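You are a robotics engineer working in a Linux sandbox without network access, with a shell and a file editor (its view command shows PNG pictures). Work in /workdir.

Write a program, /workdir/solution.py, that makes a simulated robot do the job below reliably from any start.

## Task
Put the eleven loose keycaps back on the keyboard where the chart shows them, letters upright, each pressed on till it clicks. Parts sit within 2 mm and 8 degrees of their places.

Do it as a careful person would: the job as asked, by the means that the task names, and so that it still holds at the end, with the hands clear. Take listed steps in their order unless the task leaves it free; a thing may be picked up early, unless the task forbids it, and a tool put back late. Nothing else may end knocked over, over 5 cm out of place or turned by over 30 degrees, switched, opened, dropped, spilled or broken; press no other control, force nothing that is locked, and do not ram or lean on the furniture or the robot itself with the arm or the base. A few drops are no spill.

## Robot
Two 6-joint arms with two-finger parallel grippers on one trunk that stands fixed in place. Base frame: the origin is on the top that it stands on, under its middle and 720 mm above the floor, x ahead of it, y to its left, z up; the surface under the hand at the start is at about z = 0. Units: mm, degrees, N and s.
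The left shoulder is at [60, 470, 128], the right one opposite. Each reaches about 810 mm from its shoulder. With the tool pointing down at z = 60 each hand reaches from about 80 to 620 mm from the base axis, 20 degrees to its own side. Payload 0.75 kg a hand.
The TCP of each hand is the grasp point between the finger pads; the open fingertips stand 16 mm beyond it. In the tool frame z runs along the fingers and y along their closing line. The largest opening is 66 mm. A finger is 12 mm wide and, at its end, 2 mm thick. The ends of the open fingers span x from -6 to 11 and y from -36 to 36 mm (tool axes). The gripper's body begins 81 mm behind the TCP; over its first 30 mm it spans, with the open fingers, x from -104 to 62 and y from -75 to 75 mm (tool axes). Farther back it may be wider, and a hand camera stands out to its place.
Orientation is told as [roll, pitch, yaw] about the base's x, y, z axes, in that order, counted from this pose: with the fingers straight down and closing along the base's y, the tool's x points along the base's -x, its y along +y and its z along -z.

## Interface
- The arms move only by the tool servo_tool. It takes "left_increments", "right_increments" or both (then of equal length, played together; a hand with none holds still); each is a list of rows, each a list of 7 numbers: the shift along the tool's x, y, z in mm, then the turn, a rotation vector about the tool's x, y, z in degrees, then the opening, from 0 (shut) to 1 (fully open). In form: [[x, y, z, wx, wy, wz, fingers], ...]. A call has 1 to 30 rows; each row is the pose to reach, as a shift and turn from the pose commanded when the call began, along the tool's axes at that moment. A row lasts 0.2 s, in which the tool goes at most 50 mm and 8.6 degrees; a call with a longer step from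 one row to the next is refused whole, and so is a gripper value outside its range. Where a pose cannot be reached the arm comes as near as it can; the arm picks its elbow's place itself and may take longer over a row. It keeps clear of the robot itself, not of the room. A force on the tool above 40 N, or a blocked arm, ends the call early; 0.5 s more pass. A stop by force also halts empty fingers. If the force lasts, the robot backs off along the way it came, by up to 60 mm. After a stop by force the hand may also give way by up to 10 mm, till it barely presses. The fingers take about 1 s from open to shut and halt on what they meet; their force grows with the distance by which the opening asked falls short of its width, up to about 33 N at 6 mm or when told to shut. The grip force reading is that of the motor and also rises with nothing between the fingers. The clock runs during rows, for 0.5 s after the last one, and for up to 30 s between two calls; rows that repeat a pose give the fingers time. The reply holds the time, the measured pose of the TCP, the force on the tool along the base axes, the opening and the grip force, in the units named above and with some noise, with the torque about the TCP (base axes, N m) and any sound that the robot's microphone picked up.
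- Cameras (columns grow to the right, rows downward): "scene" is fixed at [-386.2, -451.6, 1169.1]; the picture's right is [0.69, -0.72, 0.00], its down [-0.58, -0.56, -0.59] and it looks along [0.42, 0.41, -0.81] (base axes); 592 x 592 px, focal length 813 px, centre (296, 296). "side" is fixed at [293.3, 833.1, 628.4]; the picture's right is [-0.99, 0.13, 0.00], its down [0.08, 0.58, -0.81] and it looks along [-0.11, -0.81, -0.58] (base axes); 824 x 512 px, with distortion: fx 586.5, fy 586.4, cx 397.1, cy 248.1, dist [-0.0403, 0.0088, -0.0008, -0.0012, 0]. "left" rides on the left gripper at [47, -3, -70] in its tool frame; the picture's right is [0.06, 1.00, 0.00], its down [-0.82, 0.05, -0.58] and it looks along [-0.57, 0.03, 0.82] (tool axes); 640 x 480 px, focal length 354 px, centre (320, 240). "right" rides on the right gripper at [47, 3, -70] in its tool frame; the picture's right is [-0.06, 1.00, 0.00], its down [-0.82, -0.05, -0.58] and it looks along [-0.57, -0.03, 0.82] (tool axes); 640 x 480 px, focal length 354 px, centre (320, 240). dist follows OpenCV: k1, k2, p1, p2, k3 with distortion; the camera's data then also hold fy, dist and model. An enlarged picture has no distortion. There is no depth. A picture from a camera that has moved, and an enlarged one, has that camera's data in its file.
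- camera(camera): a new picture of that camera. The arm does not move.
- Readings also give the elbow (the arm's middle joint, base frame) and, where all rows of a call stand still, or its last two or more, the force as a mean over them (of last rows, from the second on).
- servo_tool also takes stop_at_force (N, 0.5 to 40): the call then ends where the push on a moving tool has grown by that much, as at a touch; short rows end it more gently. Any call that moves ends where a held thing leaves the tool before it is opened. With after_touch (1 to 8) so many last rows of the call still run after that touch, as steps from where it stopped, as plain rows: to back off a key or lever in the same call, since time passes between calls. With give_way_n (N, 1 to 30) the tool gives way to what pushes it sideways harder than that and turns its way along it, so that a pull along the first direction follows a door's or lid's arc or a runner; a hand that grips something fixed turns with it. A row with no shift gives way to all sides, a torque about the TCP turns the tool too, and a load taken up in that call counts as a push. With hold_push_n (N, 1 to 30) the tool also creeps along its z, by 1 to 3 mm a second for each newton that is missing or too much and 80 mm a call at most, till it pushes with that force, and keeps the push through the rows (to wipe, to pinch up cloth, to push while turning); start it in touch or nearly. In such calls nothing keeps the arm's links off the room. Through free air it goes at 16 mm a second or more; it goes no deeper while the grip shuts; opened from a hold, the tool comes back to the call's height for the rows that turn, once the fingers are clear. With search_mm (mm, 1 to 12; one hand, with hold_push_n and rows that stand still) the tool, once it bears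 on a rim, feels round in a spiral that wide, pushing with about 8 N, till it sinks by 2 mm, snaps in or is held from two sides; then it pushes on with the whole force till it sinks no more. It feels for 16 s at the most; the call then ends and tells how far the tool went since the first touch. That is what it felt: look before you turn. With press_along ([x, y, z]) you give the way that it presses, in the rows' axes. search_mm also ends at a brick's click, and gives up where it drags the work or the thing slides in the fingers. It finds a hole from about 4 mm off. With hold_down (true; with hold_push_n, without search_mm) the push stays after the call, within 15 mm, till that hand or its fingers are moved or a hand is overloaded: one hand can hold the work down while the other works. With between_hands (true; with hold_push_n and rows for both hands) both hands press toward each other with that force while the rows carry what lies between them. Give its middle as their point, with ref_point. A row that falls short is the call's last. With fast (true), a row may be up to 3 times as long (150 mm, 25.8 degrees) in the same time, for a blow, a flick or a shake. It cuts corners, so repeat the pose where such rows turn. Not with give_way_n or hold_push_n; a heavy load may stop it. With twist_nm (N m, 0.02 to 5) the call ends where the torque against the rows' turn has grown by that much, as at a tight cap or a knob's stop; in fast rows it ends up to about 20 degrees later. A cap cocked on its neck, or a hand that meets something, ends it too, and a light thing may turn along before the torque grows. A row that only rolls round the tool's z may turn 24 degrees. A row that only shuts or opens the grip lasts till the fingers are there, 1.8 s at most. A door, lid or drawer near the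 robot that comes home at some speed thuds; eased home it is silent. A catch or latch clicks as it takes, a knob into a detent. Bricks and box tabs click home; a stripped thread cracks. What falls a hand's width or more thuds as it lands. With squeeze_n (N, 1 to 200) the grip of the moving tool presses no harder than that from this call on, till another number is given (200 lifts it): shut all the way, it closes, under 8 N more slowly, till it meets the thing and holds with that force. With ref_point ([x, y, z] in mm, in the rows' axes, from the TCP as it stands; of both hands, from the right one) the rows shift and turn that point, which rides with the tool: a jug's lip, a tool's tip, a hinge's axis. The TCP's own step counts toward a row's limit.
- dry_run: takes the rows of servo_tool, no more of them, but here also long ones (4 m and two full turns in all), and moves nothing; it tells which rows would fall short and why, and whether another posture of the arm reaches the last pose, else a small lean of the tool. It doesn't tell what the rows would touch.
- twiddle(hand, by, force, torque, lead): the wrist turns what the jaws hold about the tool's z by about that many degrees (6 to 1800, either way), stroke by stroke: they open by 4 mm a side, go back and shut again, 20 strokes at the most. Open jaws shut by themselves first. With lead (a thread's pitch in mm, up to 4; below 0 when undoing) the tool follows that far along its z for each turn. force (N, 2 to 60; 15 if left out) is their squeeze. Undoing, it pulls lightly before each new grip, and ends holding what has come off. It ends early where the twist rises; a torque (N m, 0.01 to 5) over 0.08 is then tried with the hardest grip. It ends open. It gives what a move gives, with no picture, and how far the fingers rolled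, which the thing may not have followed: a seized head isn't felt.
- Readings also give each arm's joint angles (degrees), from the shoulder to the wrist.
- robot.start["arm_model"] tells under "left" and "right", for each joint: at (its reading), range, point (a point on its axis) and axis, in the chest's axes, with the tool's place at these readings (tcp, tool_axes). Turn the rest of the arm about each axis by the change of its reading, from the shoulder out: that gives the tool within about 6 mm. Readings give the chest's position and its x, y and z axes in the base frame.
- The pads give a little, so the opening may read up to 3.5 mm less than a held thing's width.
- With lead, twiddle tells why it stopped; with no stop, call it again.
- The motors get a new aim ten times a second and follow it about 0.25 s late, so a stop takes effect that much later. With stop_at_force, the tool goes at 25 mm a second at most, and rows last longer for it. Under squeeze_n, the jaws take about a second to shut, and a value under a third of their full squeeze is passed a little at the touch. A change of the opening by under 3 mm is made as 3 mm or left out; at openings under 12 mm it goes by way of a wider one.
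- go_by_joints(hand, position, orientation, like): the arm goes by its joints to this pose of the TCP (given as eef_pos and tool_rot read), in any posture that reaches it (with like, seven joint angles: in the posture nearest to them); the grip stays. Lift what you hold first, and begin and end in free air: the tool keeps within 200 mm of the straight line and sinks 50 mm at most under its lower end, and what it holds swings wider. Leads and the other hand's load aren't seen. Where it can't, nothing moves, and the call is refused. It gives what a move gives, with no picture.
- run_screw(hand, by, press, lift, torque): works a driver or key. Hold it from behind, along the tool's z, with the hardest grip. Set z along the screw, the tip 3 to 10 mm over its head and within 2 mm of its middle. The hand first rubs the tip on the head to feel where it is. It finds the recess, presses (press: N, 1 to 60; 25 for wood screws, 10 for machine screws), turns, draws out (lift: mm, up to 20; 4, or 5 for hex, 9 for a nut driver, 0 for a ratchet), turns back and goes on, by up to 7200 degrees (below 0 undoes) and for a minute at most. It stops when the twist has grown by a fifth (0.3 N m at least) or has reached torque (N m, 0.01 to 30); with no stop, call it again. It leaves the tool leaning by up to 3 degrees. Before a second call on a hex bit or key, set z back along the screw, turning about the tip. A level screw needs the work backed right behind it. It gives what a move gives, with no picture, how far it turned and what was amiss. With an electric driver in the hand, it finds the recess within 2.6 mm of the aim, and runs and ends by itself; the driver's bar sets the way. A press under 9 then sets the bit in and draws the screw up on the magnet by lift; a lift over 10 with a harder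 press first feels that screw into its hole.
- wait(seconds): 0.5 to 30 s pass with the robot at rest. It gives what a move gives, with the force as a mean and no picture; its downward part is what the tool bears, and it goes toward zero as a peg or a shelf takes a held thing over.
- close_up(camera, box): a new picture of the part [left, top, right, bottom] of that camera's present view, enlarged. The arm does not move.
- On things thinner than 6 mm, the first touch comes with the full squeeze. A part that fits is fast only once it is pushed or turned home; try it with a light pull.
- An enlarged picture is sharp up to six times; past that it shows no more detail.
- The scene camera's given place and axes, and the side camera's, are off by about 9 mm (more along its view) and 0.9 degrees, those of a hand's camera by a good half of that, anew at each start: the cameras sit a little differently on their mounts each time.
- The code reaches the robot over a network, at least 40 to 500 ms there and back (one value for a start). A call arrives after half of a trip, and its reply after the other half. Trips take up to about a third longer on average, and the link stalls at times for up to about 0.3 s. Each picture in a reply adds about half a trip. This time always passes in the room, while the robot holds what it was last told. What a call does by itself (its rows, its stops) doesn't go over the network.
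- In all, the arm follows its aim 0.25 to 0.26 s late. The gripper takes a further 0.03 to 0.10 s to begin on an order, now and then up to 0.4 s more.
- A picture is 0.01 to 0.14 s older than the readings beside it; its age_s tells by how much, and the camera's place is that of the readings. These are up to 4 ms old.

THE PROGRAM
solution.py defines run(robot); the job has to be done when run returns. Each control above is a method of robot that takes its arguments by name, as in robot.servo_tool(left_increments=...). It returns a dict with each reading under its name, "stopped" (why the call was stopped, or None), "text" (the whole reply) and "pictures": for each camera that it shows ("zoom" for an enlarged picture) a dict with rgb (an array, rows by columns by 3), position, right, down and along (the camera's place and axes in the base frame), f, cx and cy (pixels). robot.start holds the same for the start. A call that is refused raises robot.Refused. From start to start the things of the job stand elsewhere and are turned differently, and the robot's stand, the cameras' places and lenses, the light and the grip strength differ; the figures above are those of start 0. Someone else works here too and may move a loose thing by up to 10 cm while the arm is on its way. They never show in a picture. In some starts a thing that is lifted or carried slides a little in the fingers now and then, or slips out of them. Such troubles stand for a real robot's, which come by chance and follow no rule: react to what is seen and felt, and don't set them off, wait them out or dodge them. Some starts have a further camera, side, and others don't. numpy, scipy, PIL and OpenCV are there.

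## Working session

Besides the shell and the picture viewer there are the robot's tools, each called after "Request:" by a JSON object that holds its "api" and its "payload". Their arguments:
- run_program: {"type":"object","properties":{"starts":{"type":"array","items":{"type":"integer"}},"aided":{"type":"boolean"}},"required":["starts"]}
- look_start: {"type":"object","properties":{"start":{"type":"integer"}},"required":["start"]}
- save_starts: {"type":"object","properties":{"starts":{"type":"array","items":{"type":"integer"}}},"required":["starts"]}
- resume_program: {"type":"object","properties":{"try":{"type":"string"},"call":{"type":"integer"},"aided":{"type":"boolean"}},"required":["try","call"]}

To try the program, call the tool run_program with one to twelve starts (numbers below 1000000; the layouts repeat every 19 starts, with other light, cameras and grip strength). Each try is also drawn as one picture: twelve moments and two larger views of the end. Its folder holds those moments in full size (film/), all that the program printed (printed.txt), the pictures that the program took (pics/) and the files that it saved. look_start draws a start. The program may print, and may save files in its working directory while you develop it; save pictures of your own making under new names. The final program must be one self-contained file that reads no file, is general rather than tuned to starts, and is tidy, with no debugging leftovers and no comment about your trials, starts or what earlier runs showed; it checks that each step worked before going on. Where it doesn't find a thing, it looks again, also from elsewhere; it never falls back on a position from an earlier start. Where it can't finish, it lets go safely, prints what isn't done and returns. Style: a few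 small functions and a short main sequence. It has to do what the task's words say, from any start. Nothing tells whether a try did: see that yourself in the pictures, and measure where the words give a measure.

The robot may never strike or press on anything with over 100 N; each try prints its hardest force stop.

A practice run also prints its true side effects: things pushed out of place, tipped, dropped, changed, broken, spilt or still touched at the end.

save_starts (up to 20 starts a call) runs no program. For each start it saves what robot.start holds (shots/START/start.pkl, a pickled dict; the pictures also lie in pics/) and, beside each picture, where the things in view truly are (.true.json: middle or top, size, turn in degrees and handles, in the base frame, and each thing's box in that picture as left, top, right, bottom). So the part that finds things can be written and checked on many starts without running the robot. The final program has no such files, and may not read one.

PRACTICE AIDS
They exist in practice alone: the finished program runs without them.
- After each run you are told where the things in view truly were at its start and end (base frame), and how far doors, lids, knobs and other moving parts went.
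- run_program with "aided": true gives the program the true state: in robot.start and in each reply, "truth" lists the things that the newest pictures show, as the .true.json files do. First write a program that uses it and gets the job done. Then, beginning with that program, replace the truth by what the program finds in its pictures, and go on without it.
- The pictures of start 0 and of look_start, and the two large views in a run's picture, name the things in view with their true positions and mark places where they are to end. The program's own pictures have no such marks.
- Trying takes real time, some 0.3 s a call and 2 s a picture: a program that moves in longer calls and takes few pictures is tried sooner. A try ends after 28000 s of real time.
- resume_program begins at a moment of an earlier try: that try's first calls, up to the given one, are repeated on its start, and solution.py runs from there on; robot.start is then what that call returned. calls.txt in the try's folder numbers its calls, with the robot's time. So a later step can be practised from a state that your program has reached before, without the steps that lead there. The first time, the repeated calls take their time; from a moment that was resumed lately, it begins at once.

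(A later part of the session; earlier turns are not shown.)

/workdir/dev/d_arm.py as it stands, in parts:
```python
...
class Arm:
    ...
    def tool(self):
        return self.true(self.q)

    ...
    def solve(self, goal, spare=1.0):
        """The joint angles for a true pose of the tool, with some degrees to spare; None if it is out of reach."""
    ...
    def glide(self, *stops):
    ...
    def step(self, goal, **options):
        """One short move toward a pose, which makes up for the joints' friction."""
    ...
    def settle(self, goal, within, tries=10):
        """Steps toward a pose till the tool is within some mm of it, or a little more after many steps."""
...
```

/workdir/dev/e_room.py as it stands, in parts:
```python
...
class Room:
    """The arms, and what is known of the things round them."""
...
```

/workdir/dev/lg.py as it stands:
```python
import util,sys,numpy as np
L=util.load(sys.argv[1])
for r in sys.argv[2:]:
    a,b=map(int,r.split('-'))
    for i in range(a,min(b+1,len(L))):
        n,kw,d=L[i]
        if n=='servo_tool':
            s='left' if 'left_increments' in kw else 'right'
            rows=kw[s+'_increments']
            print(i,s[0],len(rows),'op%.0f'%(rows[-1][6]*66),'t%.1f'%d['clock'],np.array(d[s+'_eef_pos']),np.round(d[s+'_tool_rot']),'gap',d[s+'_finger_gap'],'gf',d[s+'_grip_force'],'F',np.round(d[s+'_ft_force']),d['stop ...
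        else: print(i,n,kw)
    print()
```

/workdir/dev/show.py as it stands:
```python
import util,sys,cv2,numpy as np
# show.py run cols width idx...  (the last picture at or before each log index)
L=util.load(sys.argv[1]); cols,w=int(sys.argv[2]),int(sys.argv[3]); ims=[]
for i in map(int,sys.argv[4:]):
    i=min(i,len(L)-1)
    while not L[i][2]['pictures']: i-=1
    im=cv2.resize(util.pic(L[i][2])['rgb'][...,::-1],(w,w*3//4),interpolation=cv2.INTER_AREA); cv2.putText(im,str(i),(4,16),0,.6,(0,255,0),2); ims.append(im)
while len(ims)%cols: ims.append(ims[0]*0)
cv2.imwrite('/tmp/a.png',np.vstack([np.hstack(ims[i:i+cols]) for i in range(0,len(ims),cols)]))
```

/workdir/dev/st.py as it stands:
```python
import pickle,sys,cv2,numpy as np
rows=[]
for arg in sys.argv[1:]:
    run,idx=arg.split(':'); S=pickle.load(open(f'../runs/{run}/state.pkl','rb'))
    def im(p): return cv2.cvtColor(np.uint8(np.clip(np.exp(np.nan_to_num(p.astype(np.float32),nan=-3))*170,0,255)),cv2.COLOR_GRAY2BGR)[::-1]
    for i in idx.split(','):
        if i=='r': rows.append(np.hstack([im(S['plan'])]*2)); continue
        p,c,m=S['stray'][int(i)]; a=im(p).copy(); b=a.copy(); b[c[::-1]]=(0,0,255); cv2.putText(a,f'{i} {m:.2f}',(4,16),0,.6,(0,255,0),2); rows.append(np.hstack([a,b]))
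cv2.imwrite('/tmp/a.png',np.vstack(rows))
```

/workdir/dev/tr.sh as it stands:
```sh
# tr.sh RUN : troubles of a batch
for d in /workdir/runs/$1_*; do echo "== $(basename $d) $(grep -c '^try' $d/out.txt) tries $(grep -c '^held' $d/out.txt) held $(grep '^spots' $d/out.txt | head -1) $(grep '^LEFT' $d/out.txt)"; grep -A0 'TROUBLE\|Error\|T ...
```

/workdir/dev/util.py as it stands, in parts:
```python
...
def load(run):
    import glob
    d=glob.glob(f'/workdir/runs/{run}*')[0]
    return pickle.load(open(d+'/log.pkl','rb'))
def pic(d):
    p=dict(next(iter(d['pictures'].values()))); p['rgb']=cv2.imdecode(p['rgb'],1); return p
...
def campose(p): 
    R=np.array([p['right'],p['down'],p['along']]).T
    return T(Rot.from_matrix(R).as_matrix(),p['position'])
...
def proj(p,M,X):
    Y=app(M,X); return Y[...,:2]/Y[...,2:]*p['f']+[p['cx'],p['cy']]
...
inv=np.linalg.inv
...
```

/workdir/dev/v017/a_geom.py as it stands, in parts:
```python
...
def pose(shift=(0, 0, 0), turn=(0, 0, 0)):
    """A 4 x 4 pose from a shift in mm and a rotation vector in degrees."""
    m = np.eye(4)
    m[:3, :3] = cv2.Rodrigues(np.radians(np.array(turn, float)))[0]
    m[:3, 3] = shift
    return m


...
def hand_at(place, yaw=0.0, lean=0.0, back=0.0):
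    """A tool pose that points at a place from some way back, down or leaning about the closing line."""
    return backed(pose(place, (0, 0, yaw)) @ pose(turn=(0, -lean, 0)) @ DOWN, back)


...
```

Request:
{"api": "run_program", "payload": {"starts": [2,7,10,15], "aided": true}}

```text
start 2: the program ran to its end; ended at 1588 s after 1091 calls; force stops 0; side effects: none; picture: runs/018_start2/film.png
truly, at the start (base frame, mm): keycap middle [103.0, -123.0, 5.0], turned 139.0 degrees; keycap middle [329.0, 444.0, 5.0], turned 33.0 degrees; keycap middle [366.0, 290.0, 5.0], turned 178.0 degrees; keycap middle [355.0, -220.0, 5.0], turned 102.0 degrees; keycap middle [436.0, 259.0, 5.0], turned 149.0 degrees; keycap middle [337.0, -307.0, 5.0], turned -49.0 degrees; keycap middle [389.0, 357.0, 5.0], turned 47.0 degrees; keycap middle [230.0, 242.0, 5.0], turned -15.0 degrees; keycap middle [317.0, -247.0, 5.0], turned 170.0 degrees; keycap middle [320.0, -181.0, 5.0], turned 122.0 degrees; keyboard middle [342.0, 40.0, 16.0], turned -90.0 degrees; layout chart middle [555.0, -12.0, 89.0], turned -96.0 degrees
truly, at the end (base frame, mm): keycap middle [361.0, 145.0, 27.0], turned -90.0 degrees; keycap middle [361.0, 107.0, 27.0], turned -90.0 degrees; keycap middle [361.0, 88.0, 27.0], turned -90.0 degrees; keycap middle [361.0, 50.0, 27.0], turned -90.0 degrees; keycap middle [361.0, -26.0, 27.0], turned -92.0 degrees; keycap middle [342.0, 140.0, 27.0], turned -90.0 degrees; keycap middle [342.0, 83.0, 27.0], turned -91.0 degrees; keycap middle [342.0, 64.0, 27.0], turned -90.0 degrees; keycap middle [342.0, 7.0, 27.0], turned -90.0 degrees; keycap middle [323.0, 93.0, 27.0], turned -90.0 degrees; keycap middle [323.0, 54.0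, 27.0], turned -89.0 degrees; keyboard middle [342.0, 40.0, 16.0], turned -90.0 degrees

start 7: the program ran to its end; ended at 2130 s after 1118 calls; force stops 0; side effects: none; picture: runs/018_start7/film.png
truly, at the start (base frame, mm): keycap middle [215.0, -275.0, 5.0], turned -51.0 degrees; keycap middle [380.0, 329.0, 5.0], turned -86.0 degrees; keycap middle [308.0, 423.0, 5.0], turned 100.0 degrees; keycap middle [265.0, -191.0, 5.0], turned -62.0 degrees; keycap middle [350.0, -310.0, 5.0], turned -9.0 degrees; keycap middle [366.0, 260.0, 5.0], turned -29.0 degrees; keycap middle [273.0, -454.0, 5.0], turned 12.0 degrees; keycap middle [191.0, 81.0, 5.0], turned -15.0 degrees; keycap middle [320.0, 239.0, 5.0], turned -176.0 degrees; keycap middle [390.0, -278.0, 5.0], turned -38.0 degrees; keycap middle [165.0, -115.0, 5.0], turned 39.0 degrees; keyboard middle [292.0, -10.0, 16.0], turned -90.0 degrees; layout chart middle [453.0, -19.0, 89.0], turned -90.0 degrees
truly, at the end (base frame, mm): keycap middle [311.0, 94.0, 27.0], turned -88.0 degrees; keycap middle [362.0, 101.0, 5.0], turned -89.0 degrees; keycap middle [311.0, 37.0, 27.0], turned -90.0 degrees; keycap middle [311.0, -1.0, 27.0], turned -90.0 degrees; keycap middle [311.0, -77.0, 27.0], turned -89.0 degrees; keycap middle [292.0, 89.0, 27.0], turned -90.0 degrees; keycap middle [292.0, 32.0, 27.0], turned -91.0 degrees; keycap middle [292.0, 13.0, 27.0], turned -90.0 degrees; keycap middle [292.0, -44.0, 27.0], turned -90.0 degrees; keycap middle [273.0, 42.0, 27.0], turned -87.0 degrees; keycap middle [224.0, 41.0, 8.0], turned 178.0 degrees; layout chart middle [453.0, -19.0, 89.0], turned -90.0 degrees; keyboard middle [292.0, -11.0, 16.0], turned -90.0 degrees

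start 10: the program ran to its end; ended at 1758 s after 1016 calls; force stops 0; side effects: none; picture: runs/018_start10/film.png
truly, at the start (base frame, mm): keycap middle [222.0, -166.0, 5.0], turned 69.0 degrees; keycap middle [511.0, 301.0, 5.0], turned -153.0 degrees; keycap middle [294.0, 420.0, 5.0], turned -98.0 degrees; keycap middle [338.0, -31.0, 5.0], turned -147.0 degrees; keycap middle [320.0, -199.0, 5.0], turned -1.0 degrees; keycap middle [330.0, 190.0, 5.0], turned -80.0 degrees; keycap middle [254.0, -332.0, 5.0], turned -48.0 degrees; keycap middle [14.0, 259.0, 5.0], turned -84.0 degrees; keycap middle [143.0, 129.0, 5.0], turned 175.0 degrees; keycap middle [175.0, -181.0, 5.0], turned 140.0 degrees; keycap middle [248.0, -211.0, 5.0], turned -96.0 degrees; layout chart middle [472.0, 23.0, 89.0], turned -84.0 degrees; keyboard middle [242.0, 40.0, 16.0], turned -90.0 degrees
truly, at the end (base frame, mm): keycap middle [261.0, 145.0, 27.0], turned -90.0 degrees; keycap middle [261.0, 107.0, 27.0], turned -90.0 degrees; keycap middle [261.0, 88.0, 27.0], turned -90.0 degrees; keycap middle [261.0, 50.0, 27.0], turned -90.0 degrees; keycap middle [261.0, -26.0, 27.0], turned -91.0 degrees; keycap middle [242.0, 140.0, 27.0], turned -90.0 degrees; keycap middle [242.0, 83.0, 27.0], turned -91.0 degrees; keycap middle [242.0, 64.0, 27.0], turned -90.0 degrees; keycap middle [242.0, 7.0, 27.0], turned -90.0 degrees; keycap middle [223.0, 93.0, 27.0], turned -89.0 degrees; keycap middle [223.0, 55.0, 27.0], turned -90.0 degrees; keyboard middle [242.0, 40.0, 16.0], turned -90.0 degrees; layout chart middle [472.0, 23.0, 89.0], turned -84.0 degrees

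start 15: the program ran to its end; ended at 1535 s after 1074 calls; force stops 0; side effects: none; picture: runs/018_start15/film.png
truly, at the start (base frame, mm): keycap middle [61.0, -132.0, 5.0], turned -142.0 degrees; keycap middle [267.0, 375.0, 5.0], turned 134.0 degrees; keycap middle [227.0, 283.0, 5.0], turned -146.0 degrees; keycap middle [261.0, -169.0, 5.0], turned 116.0 degrees; keycap middle [218.0, -380.0, 5.0], turned -149.0 degrees; keycap middle [345.0, 311.0, 5.0], turned 168.0 degrees; keycap middle [87.0, -201.0, 5.0], turned 168.0 degrees; keycap middle [37.0, 209.0, 5.0], turned -120.0 degrees; keycap middle [134.0, 230.0, 5.0], turned -39.0 degrees; keycap middle [193.0, -242.0, 5.0], turned -121.0 degrees; keycap middle [151.0, -89.0, 5.0], turned 122.0 degrees; layout chart middle [429.0, 46.0, 89.0], turned -93.0 degrees; keyboard middle [242.0, 40.0, 16.0], turned -90.0 degrees
truly, at the end (base frame, mm): keycap middle [261.0, 145.0, 27.0], turned -90.0 degrees; keycap middle [261.0, 107.0, 27.0], turned -91.0 degrees; keycap middle [261.0, 88.0, 27.0], turned -90.0 degrees; keycap middle [261.0, 50.0, 27.0], turned -90.0 degrees; keycap middle [261.0, -26.0, 27.0], turned -90.0 degrees; keycap middle [242.0, 140.0, 27.0], turned -90.0 degrees; keycap middle [242.0, 83.0, 27.0], turned -90.0 degrees; keycap middle [242.0, 64.0, 27.0], turned -90.0 degrees; keycap middle [242.0, 7.0, 27.0], turned -90.0 degrees; keycap middle [223.0, 93.0, 27.0], turned -90.0 degrees; keycap middle [223.0, 55.0, 27.0], turned -89.0 degrees; layout chart middle [429.0, 46.0, 89.0], turned -93.0 degrees; keyboard middle [242.0, 40.0, 16.0], turned -90.0 degrees
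```

```bash
cd /workdir/dev; sh tr.sh 018 110 20; grep -v '^kb\|^down\|^hold\|^held\|^direct\|^try\|^press' ../runs/018_start7/out.txt | cut -c1-100 | sed -n '5,400p' | awk '!s[substr($0,1,17)]++' | head -70; cat ../runs/018_*/out.txt | grep '^try' | awk '{printf "%s ",$2}'
```

```text
== 018_start10 11 tries 16 held spots 11 11 626 LEFT []
the cap is not where it was 73 [252. -334. 50.] 28.1
--
CHAOS B 95 [181. -23. 60.] 27.8
--
CHAOS C 138 [174. -66. 66.] 28.1
--
CHAOS Q 181 [310. 5. 63.] 27.8
--
CHAOS P 203 [187. -56. 61.] 27.8
--
CHAOS G 275 [188. -3. 63.] 27.8
--
no way [182. -22.]
--
 12 (left hand): the held thing left the tool 749 [121. 62. 44.] 0.0
== 018_start15 11 tries 16 held spots 11 11 629 LEFT []
CHAOS P 75 [307. -43. 62.] 27.8
--
CHAOS C 124 [187. -52. 60.] 27.8
--
CHAOS F 151 [245. -124. 55.] 27.8
--
 2 (right hand): the held thing left the tool 175 [260. -167. 31.] 3.8
--
CHAOS Q 221 [180. -84. 66.] 27.8
--
 6 (right hand): the held thing left the tool 247 [121. 50. 44.] 0.0
--
CHAOS E 405 [308. 107. 68.] 27.8
--
the cap is not where it was 639 [83. 150. 25.] 27.0
--
the cap is not where it was 947 [83. 150. 25.] 29.7
== 018_start2 11 tries 16 held spots 11 11 729 LEFT []
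CHAOS F 146 [287. 43. 67.] 27.8
--
CHAOS B 287 [278. 50. 64.] 27.8
--
CHAOS P 310 [283. -66. 68.] 28.2
--
CHAOS K 377 [292. 24. 64.] 28.2
--
CHAOS R 431 [284. 149. 69.] 28.2
--
the fingers missed the cap 582 [257. -29. 27.] 0.0
== 018_start7 10 tries 15 held spots 11 11 674 LEFT ['E', 'B']
CHAOS Q 107 [233. 47. 63.] 28.1
--
the cap is not where it was 123 [264. -189. 51.] 26.9
--
CHAOS C 237 [231. -120. 66.] 28.3
--
CHAOS B 263 [229. 62. 42.] 28.1
--
CHAOS K 401 [337. 151. 65.] 28.1
--
CHAOS E 482 [354. 59. 62.] 28.3
--
the cap does not sit on its stem 544 [308. 44. 68.] 19.9
--
 2 (right hand): the held thing left the tool 560 [309. 42. 55.] 0.0
--
 2 (right hand): the held thing left the tool 674 [193. 10. 29.] 0.0
--
 2 (left hand): the held thing left the tool 716 [200. 51. 29.] 0.4
--
spots 11 11 674
cap Q [214.08 -273.15 0.82 -51.28] [1. 0.51]
relay right [0. 0. 90.] [170. 0. -90.] 
cap Q [168.45 -0.68 -0.14 -90.05] [1. 0.52]
TROUBLE CHAOS Q 107 [233. 47. 63.] 28.1
check  ?  None 0.0 0 116
cap Y [263.75 -189.09 1.63 -61.77] [1. 0.27]
TROUBLE the cap is not where it was 123 [264. -189. 51.] 26.9
cap P [349.79 -307.65 0.64 -9.28] [1. 0.83]
relay right [-10. -7. -110.] [170. 0. -90.] 
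cap P [168.63 0.11 0.22 -107.4 ] [1. 0.83]
cap C [389.73 -275.38 1.32 -37.5 ] [1. 0.86]
relay right [8. 8. -90.] [170. 0. 0.] 
cap C [168.35 -0.07 -0.02 -1.03] [1. 0.86]
TROUBLE CHAOS C 237 [231. -120. 66.] 28.3
check P ?  None 0.05 2 245
spots 10 10 674
cap B [161.43 -114.36 0.96 44.51] [0.99 0.77]
TROUBLE CHAOS B 263 [229. 62. 42.] 28.1
spots 9 10 674
cap F [273.07 -451.55 0.63 11.72] [1. 0.81]
relay right [-12. -5. -135.] [170. 0. -90.] 
cap F [167.6 0.15 -0.16 -89.29] [1. 0.82]
cap G [188.61 81.48 1.06 -14.69] [1. 0.85]
cap K [316.67 240.66 0.5 -175.93] [1. 0.65]
TROUBLE CHAOS K 401 [337. 151. 65.] 28.1
check GPF ?  None 0.12 4 409
spots 7 8 674
cap A [363.13 261.85 1.73 -28.09] [1. 0.41]
cap E [376.49 330.62 0.8 -85.23] [0.99 0.78]
TROUBLE CHAOS E 482 [354. 59. 62.] 28.3
check GPAF ?  None 0.12 5 490
spots 6 7 674
cap R [303.99 424.02 0.26 100.15] [1. 0.81]
TROUBLE the cap does not sit on its stem 544 [308. 44. 68.] 19.9
check GPAF ? R [-50.21 18. 9.5 ] 0.8 6 552
TROUBLE stopped in row 2 (right hand): the held thing left the tool; the commanded pose is now the m
lift_off [-50.63 17.5 9.5 ] 0.0
check GPAF ? ER [-51.73 18.43 9.5 ] 0.83 8 600
lift_off [-51.73 18.43 9.5 ] 15.1
cap R [195.26 5.3 0.35 -89.78] [1. 0.81]
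relay right [28. 5. -158.] [170. 0. -90.] 
cap Q [204.94 45.5 0.12 123.86] [0.99 0.51]
relay left [-36. -10. -144.] [145. 0. -90.] 
cap Y [313.24 -224.67 1.51 -56.11] [1. 0.27]
cap Y [145.45 -1.15 -0.18 -89.85] [1. 0.27]
tipped [170. -91.] (array([171.9 , -93.4 , 0.48, -133.68]), True) 1.0 796
tipped [145. -25.] (array([143.66, -22.31, -0.1 , 95.6 ]), True) 0.98 817
relay right [0. 32. 0.] [120. 0. 180.] ROLL
cap C [123.61 -0.41 -0.24 -90.14] [1. 0.86]
cap Q [359.7 232.58 10.17 24.43] [0.43 0.42]
tipped [363. 233.] (array([359.64, 232.57, 1.17, 24.37]), False) 1.0 889
cap Q [359.81 232.58 8.73 113.9 ] [0.43 0.43]
relay left [-0. -40. -0.] [120. 150. 0.] ROLL
tipped [120. 150.] (array([117.36, 148.79, 0.23, -2.98]), True) 0.98 909
relay left [62. -0. 169.] [145. 25. 90.] ROLL
cap K [144.86 20.06 0.05 -90.89] [1. 0.64]
cap Q [360.37 103.24 9.96 91.79] [0.43 0.43]
tipped [361. 107.] (array([360.29, 103.23, 0.97, 1.76]), False) 1.0 971
cap A [360.23 103.4 9.62 -178.26] [0.43 0.43]
TROUBLE no way [361. 107.]
cap R [197.33 -0.92 -0.07 -72.29] [1. 0.8]
cap Q [204.3 47.31 0.6 146.25] [1. 0.52]
cap Q [360.41 103.18 9.79 91.75] [0.43 0.43]
cap Q [360.35 103.25 9.64 -178.3 ] [0.43 0.43]
cap Q [360.3 103.32 9.56 -178.28] [0.43 0.43]
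cap Q [360.39 103.31 9.92 91.74] [0.43 0.43]
cap Q [360.26 103.34 9.79 -178.28] [0.43 0.43]
cap Q [360.51 103.19 9.71 91.73] [0.43 0.42]
cap A [360.19 103.14 9.8 -178.25] [0.43 0.43]
2 3 5 7 4 8 3 2 4 2 8 5 3 10 2 2 7 4 3 7 5 9 4 3 2 2 2 3 2 5 3 5 6 9 9 2 2 10 2 10 11 2 7 
```

```bash
cd /workdir/dev; grep -B8 'does not sit on its stem' ../runs/018_start7/out.txt | cut -c1-130; grep '^spots\|^tipped\|no way' ../runs/018_start7/out.txt | tail -32 | cut -c1-100 | awk '!s[substr($0,1,17)]++'; grep -B6 -A6 'no way' ../runs/018_start10/out.txt | grep -v '^kb' | cut -c1-110 | head -20; grep -B4 'is not where it was [69]' ../runs/018_start15/out.txt | cut -c1-110;  python3 st.py 018_start7:4,6,8; cp /tmp/a.png /tmp/b.png; python3 show.py 018_start15 3 420 630 637 639 938 945 947
```

```text
cap R [303.99 424.02 0.26 100.15] [1. 0.81]
direct left 90
down 3 [0.4 -0.74 0.32] [0.8 1.2 2.2]
held [-0.14 -1.37 0.91 -0.3 ] 17.0
kb (7, array([-0.16, 0.67, -0.05, -0.05, -0.12, -0.06]), 24, 24)
hold 0.99 0.25 17.0
try 10 7.5 [0.08 -0.61 6.74 0.17 -0.05 0.37] [2.2 -3.3 -0.5]
kb (6, array([0.24, 0.09, 0.22, 0.14, 0.14, 0.07]), 21, 21)
TROUBLE the cap does not sit on its stem 544 [308. 44. 68.] 19.9
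tipped [361. 107.] (array([360.37, 103.04, 0.97, 1.79]), False) 1.0 1077
TROUBLE no way [361. 107.]
hold 0.99 0.0 17.0
try 8 8.7 [0.69 0.74 10. 0.21 -0.22 0.09] [3. -4.6 -2.5]
press F [-0.12 -0.17 -0.17] [0.4 -3.1 12.3] 1
tipped [182. -22.] (array([176.62, -26.25, 1.67, 45.25]), True) 0.97 478
tipped [182. -22.] (array([177.04, -26.36, 1.08, 45.35]), True) 1.0 480
TROUBLE no way [182. -22.]
cap C [174.39 -66.57 0.87 -89.52] [1. 0.84]
relay right [8. 8. -90.] [120. 25. 90.] 
down 5 [-0.01 -0.2 0.36] [-0.5 1.9 -2.8]
cap C [120.74 23.9 0.41 89.46] [1. 0.84]
direct left -90
down 2 [0.51 0.05 -0.55] [0.2 -0.5 1.9]
down 7 [-0.12 0.14 -0.86] [-2. 4.1 -0.3]
tipped [70. 150.] (array([69.65, 150.34, 0.46, 1.36]), True) 0.99 631
tipped [70. 150.] (array([70.11, 150.67, 0.88, 1.26]), True) 0.99 633
relay left [62. -0. 169.] [145. 25. 90.] ROLL
TROUBLE the cap is not where it was 639 [83. 150. 25.] 27.0
--
press E [0.52 0.8 0.15] [-0.3 0.4 11.8] 1
tipped [72. 161.] (array([69.89, 150.14, 0.48, 1.46]), True) 0.99 938
tipped [72. 161.] (array([70.01, 150.39, 0.63, 1.32]), True) 0.99 940
relay left [62. -0. 169.] [145. 50. 90.] ROLL
TROUBLE the cap is not where it was 947 [83. 150. 25.] 29.7
```

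View /tmp/b.png

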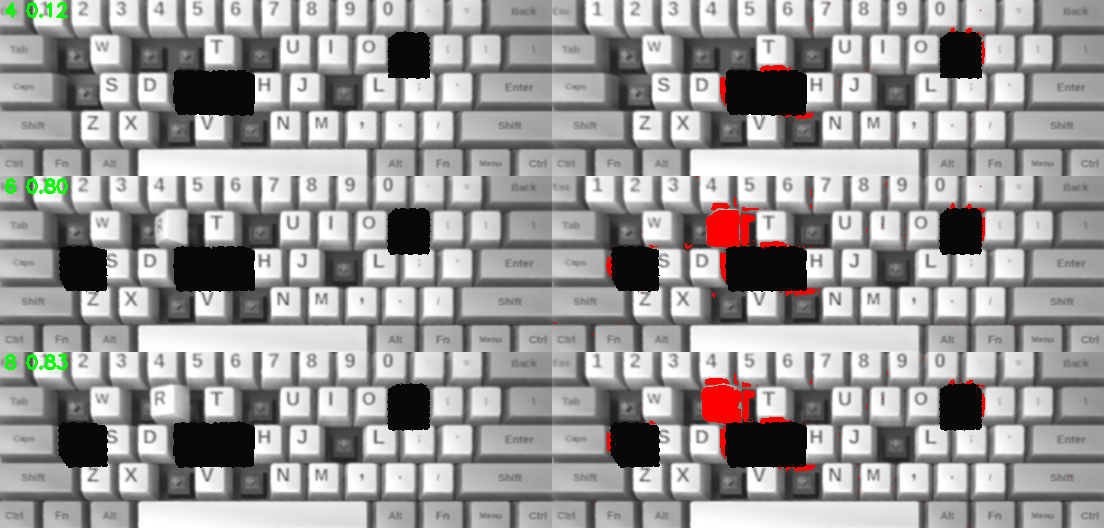

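View /tmp/a.png

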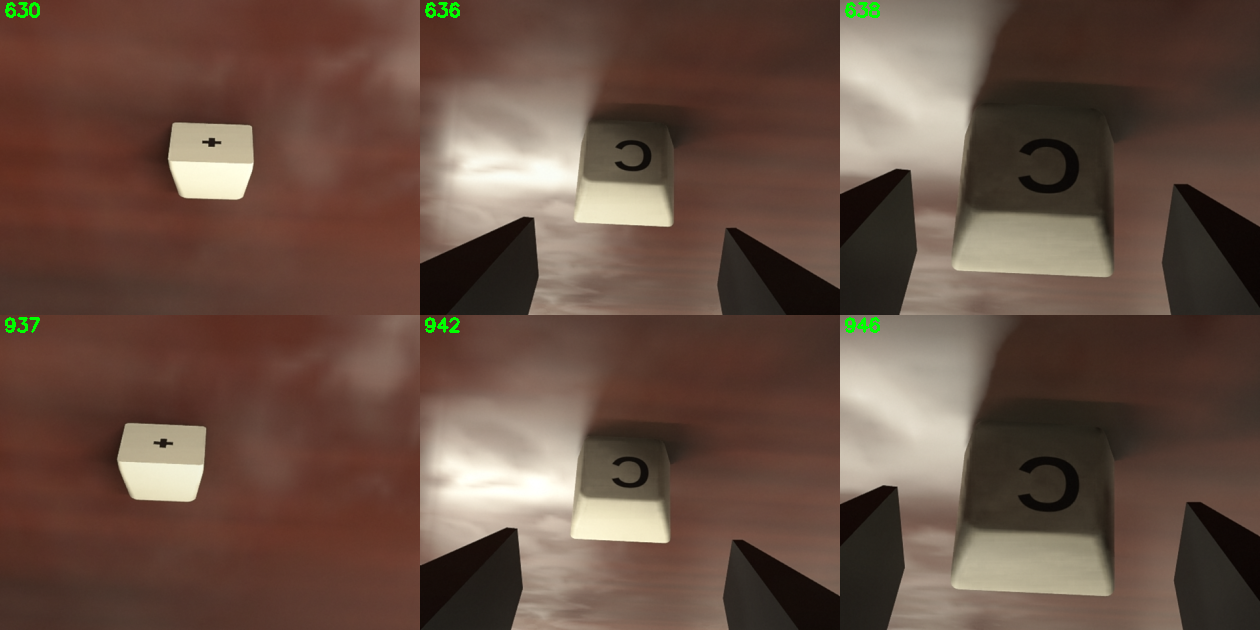

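```bash
cd /workdir/dev; python3 lg.py 018_start7 526-544;  python3 show.py 018_start7 3 540 524 529 543
```

```text
526 l 1 op0 t900.5 [312.5  33.3  75.5] [-2. -1. -2.] gap 17.0 gf 6.8 F [-0. -1.  2.]   
527 camera {'camera': 'left'}
528 l 2 op0 t902.7 [314.5  33.2  52. ] [-1. -0. -2.] gap 17.0 gf 6.7 F [ 0. -1.  2.]   
529 l 2 op0 t904.0 [313.2  35.1  48.1] [-1.  0. -2.] gap 17.0 gf 7.0 F [ 4. -7. -0.]   
530 l 1 op0 t905.1 [313.9  36.1  52.3] [-1. -0. -2.] gap 17.0 gf 6.8 F [ 2. -4. -3.]   
531 close_up {'camera': 'left', 'box': [259, 121, 433, 251]}
532 l 2 op0 t907.1 [314.1  34.6  50. ] [-2. -0. -2.] gap 17.0 gf 7.1 F [-0.  1.  2.]   
533 l 1 op0 t908.2 [314.7  34.2  47. ] [-2. -0. -2.] gap 17.0 gf 7.0 F [ 1. -2.  2.]   
534 l 1 op0 t909.3 [313.8  35.3  44.2] [-1. -0. -2.] gap 17.0 gf 6.8 F [ 1. -2.  2.]   
535 l 1 op0 t910.3 [313.5  35.7  44. ] [-1. -0. -2.] gap 17.0 gf 6.4 F [-1.  2. -1.]   
536 l 1 op0 t911.6 [312.1  35.7  45.4] [-1.  0. -2.] gap 17.0 gf 6.8 F [-4.  6. -0.]   
537 l 1 op0 t912.6 [313.1  33.7  47.5] [-1. -0. -2.] gap 17.0 gf 6.7 F [-2.  5.  1.]   
538 l 1 op0 t913.8 [313.9  32.3  46.6] [-2. -0. -2.] gap 16.8 gf 6.9 F [ 1. -2.  5.]   
539 l 1 op0 t914.8 [313.9  32.3  46.6] [-2. -0. -2.] gap 17.0 gf 6.8 F [ 5. -8.  5.]   
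540 l 1 op0 t915.9 [312.9  34.7  45.4] [-2. -0. -1.] gap 17.0 gf 6.6 F [ 2. -3. -0.]   
541 l 1 op19 t917.5 [311.9  38.4  43. ] [-1. -0. -1.] gap 19.9 gf 0.0 F [-0. -1. -1.]   
542 l 3 op19 t919.0 [311.   39.5  65.9] [-1.  0. -1.] gap 19.9 gf 0.0 F [ 0. -1. -4.]   
543 camera {'camera': 'left'}
544 l 3 op19 t921.3 [311.   39.3  85.3] [-1. -0. -1.] gap 19.9 gf 0.0 F [-0. -1. -2.]   
```

View /tmp/a.png

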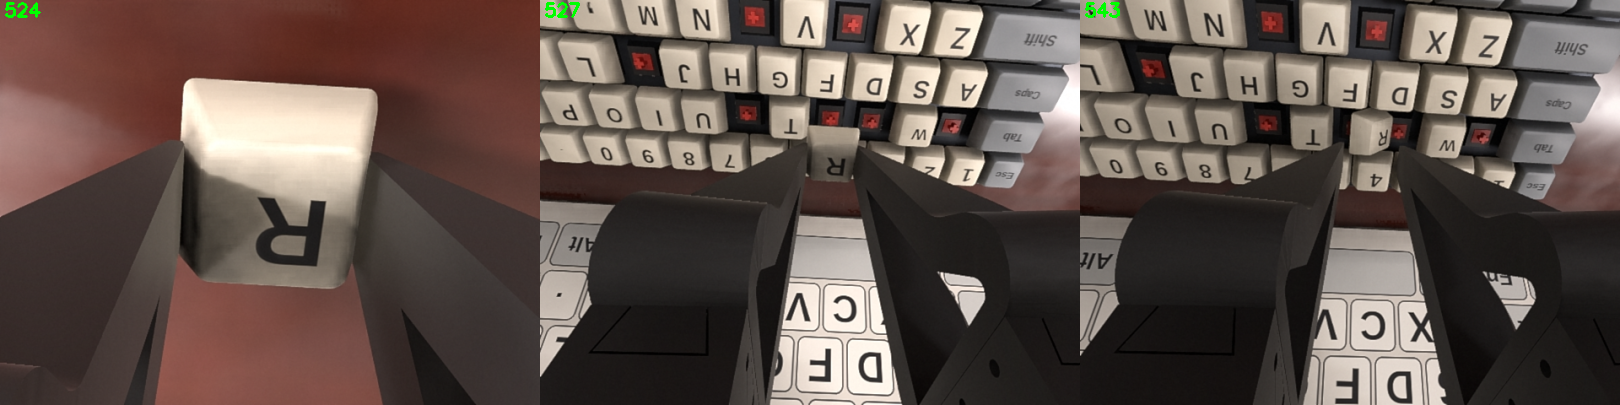

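```bash
cd /workdir/dev; cat > creep.py <<'E'
import util,sys,numpy as np
for run in sys.argv[1:]:
    L=util.load(run); out={'open':[],'shut':[],'look':[]}
    for i in range(2,len(L)):
        n,kw,d=L[i]; n0,kw0,d0=L[i-1]
        if n0!='servo_tool': continue
        s='left' if 'left_increments' in kw0 else 'right'
        if n=='servo_tool' and s+'_increments' in kw and np.abs(np.array(kw[s+'_increments'])[:,:6]).max()<1e-6:
            out['open' if kw[s+'_increments'][0][6]>0 else 'shut'].append(np.array(d[s+'_eef_pos'])-d0[s+'_eef_pos'])
    print(run)
    for k,v in out.items():
        if v: print('  ',k,len(v),'xy',np.percentile(np.linalg.norm(np.array(v)[:,:2],axis=1),[25,50,75,90,100]),'z',np.percentile(np.abs(np.array(v)[:,2]),[50,90,100]))
E
python3 creep.py 018_start7 018_start2 018_start10 018_start15 017_start18; python3 - <<'E'
import sys; sys.path.insert(0,'/workdir/dev')
import util
L=util.load('018_start7'); print(L[540][2]['text']); print(L[543][2].keys()); print(L[543][2]['text'][:600])
E
```

```text
018_start7
   open 27 xy [0.31 0.71 1.28 1.89 3.83] z [0.5  1.66 2.4 ]
   shut 31 xy [0.45 0.71 1.09 1.6  2.56] z [0.9 2.6 7.4]
018_start2
   open 34 xy [0.3  0.52 0.79 1.48 3.71] z [0.5  1.74 4.  ]
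   shut 39 xy [0.55 0.91 1.31 1.73 7.44] z [0.9 2.1 3.2]
018_start10
   open 33 xy [0.22 0.5  0.98 1.29 2.91] z [0.3  1.68 3.6 ]
   shut 37 xy [0.67 1.03 1.32 1.69 4.12] z [1.   2.14 3.1 ]
018_start15
   open 31 xy [0.22 0.41 0.64 0.89 2.09] z [0.1 1.  2.7]
   shut 36 xy [0.44 0.84 1.04 1.46 2.32] z [0.95 1.85 2.7 ]
017_start18
   open 39 xy [ 0.36  0.5   1.09  2.01 11.44] z [0.6  2.04 8.2 ]
   shut 60 xy [0.62 1.29 1.94 3.06 4.44] z [0.95 2.72 4.9 ]
clock: 915.9
left_eef_pos: [312.9, 34.7, 45.4]
left_tool_rot: [-1.5, -0.4, -1.3]
left_ft_force: [2.2, -3.3, -0.5]
left_wrist_torque: [-0.07, -0.01, -0.01]
left_finger_gap: 17.0
left_grip_force: 6.6
left_joint angles: [59.6, 33.5, 0.0, 76.0, 0.6, 69.0, 58.1]
left_elbow: [169.0, 283.8, 345.0]
right_eef_pos: [315.5, -403.9, 235.0]
right_tool_rot: [-0.9, -0.3, 4.0]
right_ft_force: [1.0, -0.1, 0.0]
right_wrist_torque: [0.01, -0.03, -0.02]
right_finger_gap: 65.9
right_grip_force: 0.1
right_joint angles: [15.3, -18.1, 0.0, 107.5, -1.0, 90.6, 11.2]
right_elbow: [25.0, -480.1, 432.0]
left joints allow a turn about the tool's z of: [230.0, -110.0]
chest position: [0.1, -0.1, 128.1]
chest axes: [[1.0, 0.0, 0.0], [0.0, 1.0, 0.0], [0.0, 0.0, 1.0]]
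dict_keys(['stopped', 'text', 'taken', 'truth', 'pictures', 'tag'])
taken
```

```bash
cd /workdir/dev; cat a_geom.py b_view.py c_find.py d_arm.py e_room.py dbg.py > ../solution.py; cat >> ../solution.py <<'E'
def run(robot):
    np.set_printoptions(precision=2,suppress=True,linewidth=200)
    room=Room(robot); arm=room.arms[0]; rng=np.random.default_rng(0); room.working=[]
    home=hand_at([320,50,120],0); arm.glide(arm.solve(home))
    play=arm.play
    for k in (0,1,2,4):
        arm.play=lambda path,**o: play(list(path)+[path[-1]]*k,**o)
        D=[]
        for i in range(22):
            goal=pose(rng.uniform(-1.5,1.5,3))@home
            arm.step(goal); a=arm.tool[:3,3]; play([arm.aim]); b=arm.tool[:3,3]; play([arm.aim]); c=arm.tool[:3,3]
            D.append([norm((b-a)[:2]),norm((c-b)[:2]),norm((c-goal[:3,3])[:2]),abs((b-a)[2]),abs((c-b)[2]),abs((c-goal[:3,3])[2])])
        print(k,np.median(D,0),np.percentile(D,90,axis=0))
    for k in (0,2):
        arm.play=lambda path,**o: play(list(path)+[path[-1]]*k,**o); N=[]; E=[]
        for i in range(12):
            goal=pose(rng.uniform(-3,3,3)+[0,0,-6*(i%2)])@home
            N.append(int(arm.settle(goal,0.7,18))); play([arm.aim]); E.append(norm((arm.tool-goal)[:2,3]))
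        print(k,N,np.array(E).round(1))
E
```

```text
(no output)
```

Request:
{"api": "run_program", "payload": {"starts": [7,18], "aided": true}}

```text
start 7: the program ran to its end; ended at 476 s after 388 calls; force stops 0; side effects: none; picture: runs/019_start7/film.png
truly, at the start (base frame, mm): keycap middle [215.0, -275.0, 5.0], turned -51.0 degrees; keycap middle [380.0, 329.0, 5.0], turned -86.0 degrees; keycap middle [308.0, 423.0, 5.0], turned 100.0 degrees; keycap middle [265.0, -191.0, 5.0], turned -62.0 degrees; keycap middle [350.0, -310.0, 5.0], turned -9.0 degrees; keycap middle [366.0, 260.0, 5.0], turned -29.0 degrees; keycap middle [273.0, -454.0, 5.0], turned 12.0 degrees; keycap middle [191.0, 81.0, 5.0], turned -15.0 degrees; keycap middle [320.0, 239.0, 5.0], turned -176.0 degrees; keycap middle [390.0, -278.0, 5.0], turned -38.0 degrees; keycap middle [165.0, -115.0, 5.0], turned 39.0 degrees; keyboard middle [292.0, -10.0, 16.0], turned -90.0 degrees; layout chart middle [453.0, -19.0, 89.0], turned -90.0 degrees
truly, at the end (base frame, mm): keycap middle [215.0, -275.0, 5.0], turned -51.0 degrees; keycap middle [380.0, 329.0, 5.0], turned -86.0 degrees; keycap middle [308.0, 423.0, 5.0], turned 100.0 degrees; keycap middle [265.0, -191.0, 5.0], turned -62.0 degrees; keycap middle [350.0, -310.0, 5.0], turned -9.0 degrees; keycap middle [366.0, 260.0, 5.0], turned -29.0 degrees; keycap middle [273.0, -454.0, 5.0], turned 12.0 degrees; keycap middle [191.0, 81.0, 5.0], turned -15.0 degrees; keycap middle [320.0, 239.0, 5.0], turned -176.0 degrees; keycap middle [390.0, -278.0, 5.0], turned -38.0 degrees; keycap middle [165.0, -115.0, 5.0], turned 39.0 degrees; keyboard middle [292.0, -10.0, 16.0], turned -90.0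 degrees; layout chart middle [453.0, -19.0, 89.0], turned -90.0 degrees
0 [0.14 0.14 0.9  0.2  0.1  0.53] [0.42 0.22 1.73 0.3  0.29 1.32]
1 [0.14 0.1  1.21 0.2  0.1  0.71] [0.22 0.22 2.28 0.29 0.2  1.67]
2 [0.1  0.1  0.93 0.1  0.1  0.45] [0.22 0.22 1.93 0.2  0.2  1.28]
4 [0.14 0.12 0.84 0.15 0.15 0.8 ] [0.22 0.2  2.29 0.4  0.49 2.15]
0 [8, 3, 7, 1, 5, 3, 10, 7, 3, 6, 2, 4] [0.6 0.1 0.5 0.4 0.1 0.8 0.8 0.8 0.4 0.5 0.6 0.6]
2 [7, 5, 3, 11, 7, 3, 8, 6, 3, 5, 3, 3] [0.7 0.7 0.3 1.  0.5 0.6 0.2 0.5 0.2 0.6 0.1 0.6]

start 18: the program ran to its end; ended at 498 s after 402 calls; force stops 0; side effects: none; picture: runs/019_start18/film.png
truly, at the start (base frame, mm): keycap middle [404.0, -212.0, 5.0], turned 153.0 degrees; keycap middle [411.0, 316.0, 5.0], turned 31.0 degrees; keycap middle [230.0, 381.0, 5.0], turned -105.0 degrees; keycap middle [446.0, 95.0, 5.0], turned 2.0 degrees; keycap middle [433.0, -321.0, 5.0], turned -115.0 degrees; keycap middle [416.0, 262.0, 5.0], turned -47.0 degrees; keycap middle [297.0, -304.0, 5.0], turned -136.0 degrees; keycap middle [165.0, 342.0, 5.0], turned -50.0 degrees; keycap middle [133.0, 119.0, 5.0], turned 111.0 degrees; keycap middle [477.0, -252.0, 5.0], turned 105.0 degrees; keycap middle [213.0, -68.0, 5.0], turned 30.0 degrees; keyboard middle [342.0, 40.0, 16.0], turned -90.0 degrees; layout chart middle [568.0, 41.0, 89.0], turned -96.0 degrees
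truly, at the end (base frame, mm): keycap middle [404.0, -212.0, 5.0], turned 153.0 degrees; keycap middle [411.0, 316.0, 5.0], turned 31.0 degrees; keycap middle [230.0, 381.0, 5.0], turned -105.0 degrees; keycap middle [446.0, 95.0, 5.0], turned 2.0 degrees; keycap middle [433.0, -321.0, 5.0], turned -115.0 degrees; keycap middle [416.0, 262.0, 5.0], turned -47.0 degrees; keycap middle [297.0, -304.0, 5.0], turned -136.0 degrees; keycap middle [165.0, 342.0, 5.0], turned -50.0 degrees; keycap middle [133.0, 119.0, 5.0], turned 111.0 degrees; keycap middle [477.0, -252.0, 5.0], turned 105.0 degrees; keycap middle [213.0, -68.0, 5.0], turned 30.0 degrees; keyboard middle [342.0, 40.0, 16.0], turned -90.0 degrees; layout chart middle [568.0, 41.0, 89.0], turned -96.0 degrees
0 [0.12 0.1  1.13 0.1  0.1  1.15] [0.36 0.22 1.67 0.39 0.3  1.98]
1 [0.1  0.1  1.17 0.1  0.1  0.99] [0.22 0.14 2.02 0.39 0.2  1.9 ]
2 [0.1  0.1  0.98 0.2  0.1  0.55] [0.22 0.14 1.61 0.29 0.29 1.96]
4 [0.1  0.1  0.94 0.1  0.1  0.81] [0.14 0.14 2.26 0.2  0.2  1.77]
0 [6, 3, 6, 6, 9, 12, 3, 9, 8, 8, 2, 2] [0.  0.7 0.6 0.2 0.2 0.5 0.5 0.7 0.2 1.4 0.7 0.6]
2 [1, 5, 14, 8, 5, 4, 5, 2, 3, 3, 11, 2] [0.7 0.9 0.7 0.9 0.6 0.5 0.4 0.6 0.5 0.6 0.3 0.5]
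```

```bash
cd /workdir/dev; python3 - <<'E'
import util,numpy as np,cv2
L=util.load('018_start7'); ims=[]
for i,(n,kw,d) in enumerate(L):
    if n=='camera' and i>263:
        p=util.pic(d); M=np.linalg.inv(util.campose(p)); 
        if p['position'][2]<250: continue
        uv=util.proj(p,M,np.array([224,41,5.]))
        if 20<uv[0]<620 and 20<uv[1]<460:
            im=np.pad(p['rgb'][...,::-1],((70,70),(70,70),(0,0)))[int(uv[1]):int(uv[1])+140,int(uv[0]):int(uv[0])+140].copy(); cv2.putText(im,str(i),(2,12),0,.45,(0,255,0)); ims.append(im)
print(len(ims)); ims=ims[:44]
while len(ims)%11: ims.append(ims[0]*0)
cv2.imwrite('/tmp/a.png',np.vstack([np.hstack(ims[i:i+11]) for i in range(0,len(ims),11)]))
E
grep -c '^spots' ../runs/018_start7/out.txt; grep '^spots' ../runs/018_start7/out.txt | tr '\n' ' '
```

```text
30
10
spots 11 11 674 spots 11 11 674 spots 11 11 674 spots 10 10 674 spots 9 10 674 spots 7 8 674 spots 6 7 674 spots 6 7 674 spots 6 7 674 spots 6 7 674 
```

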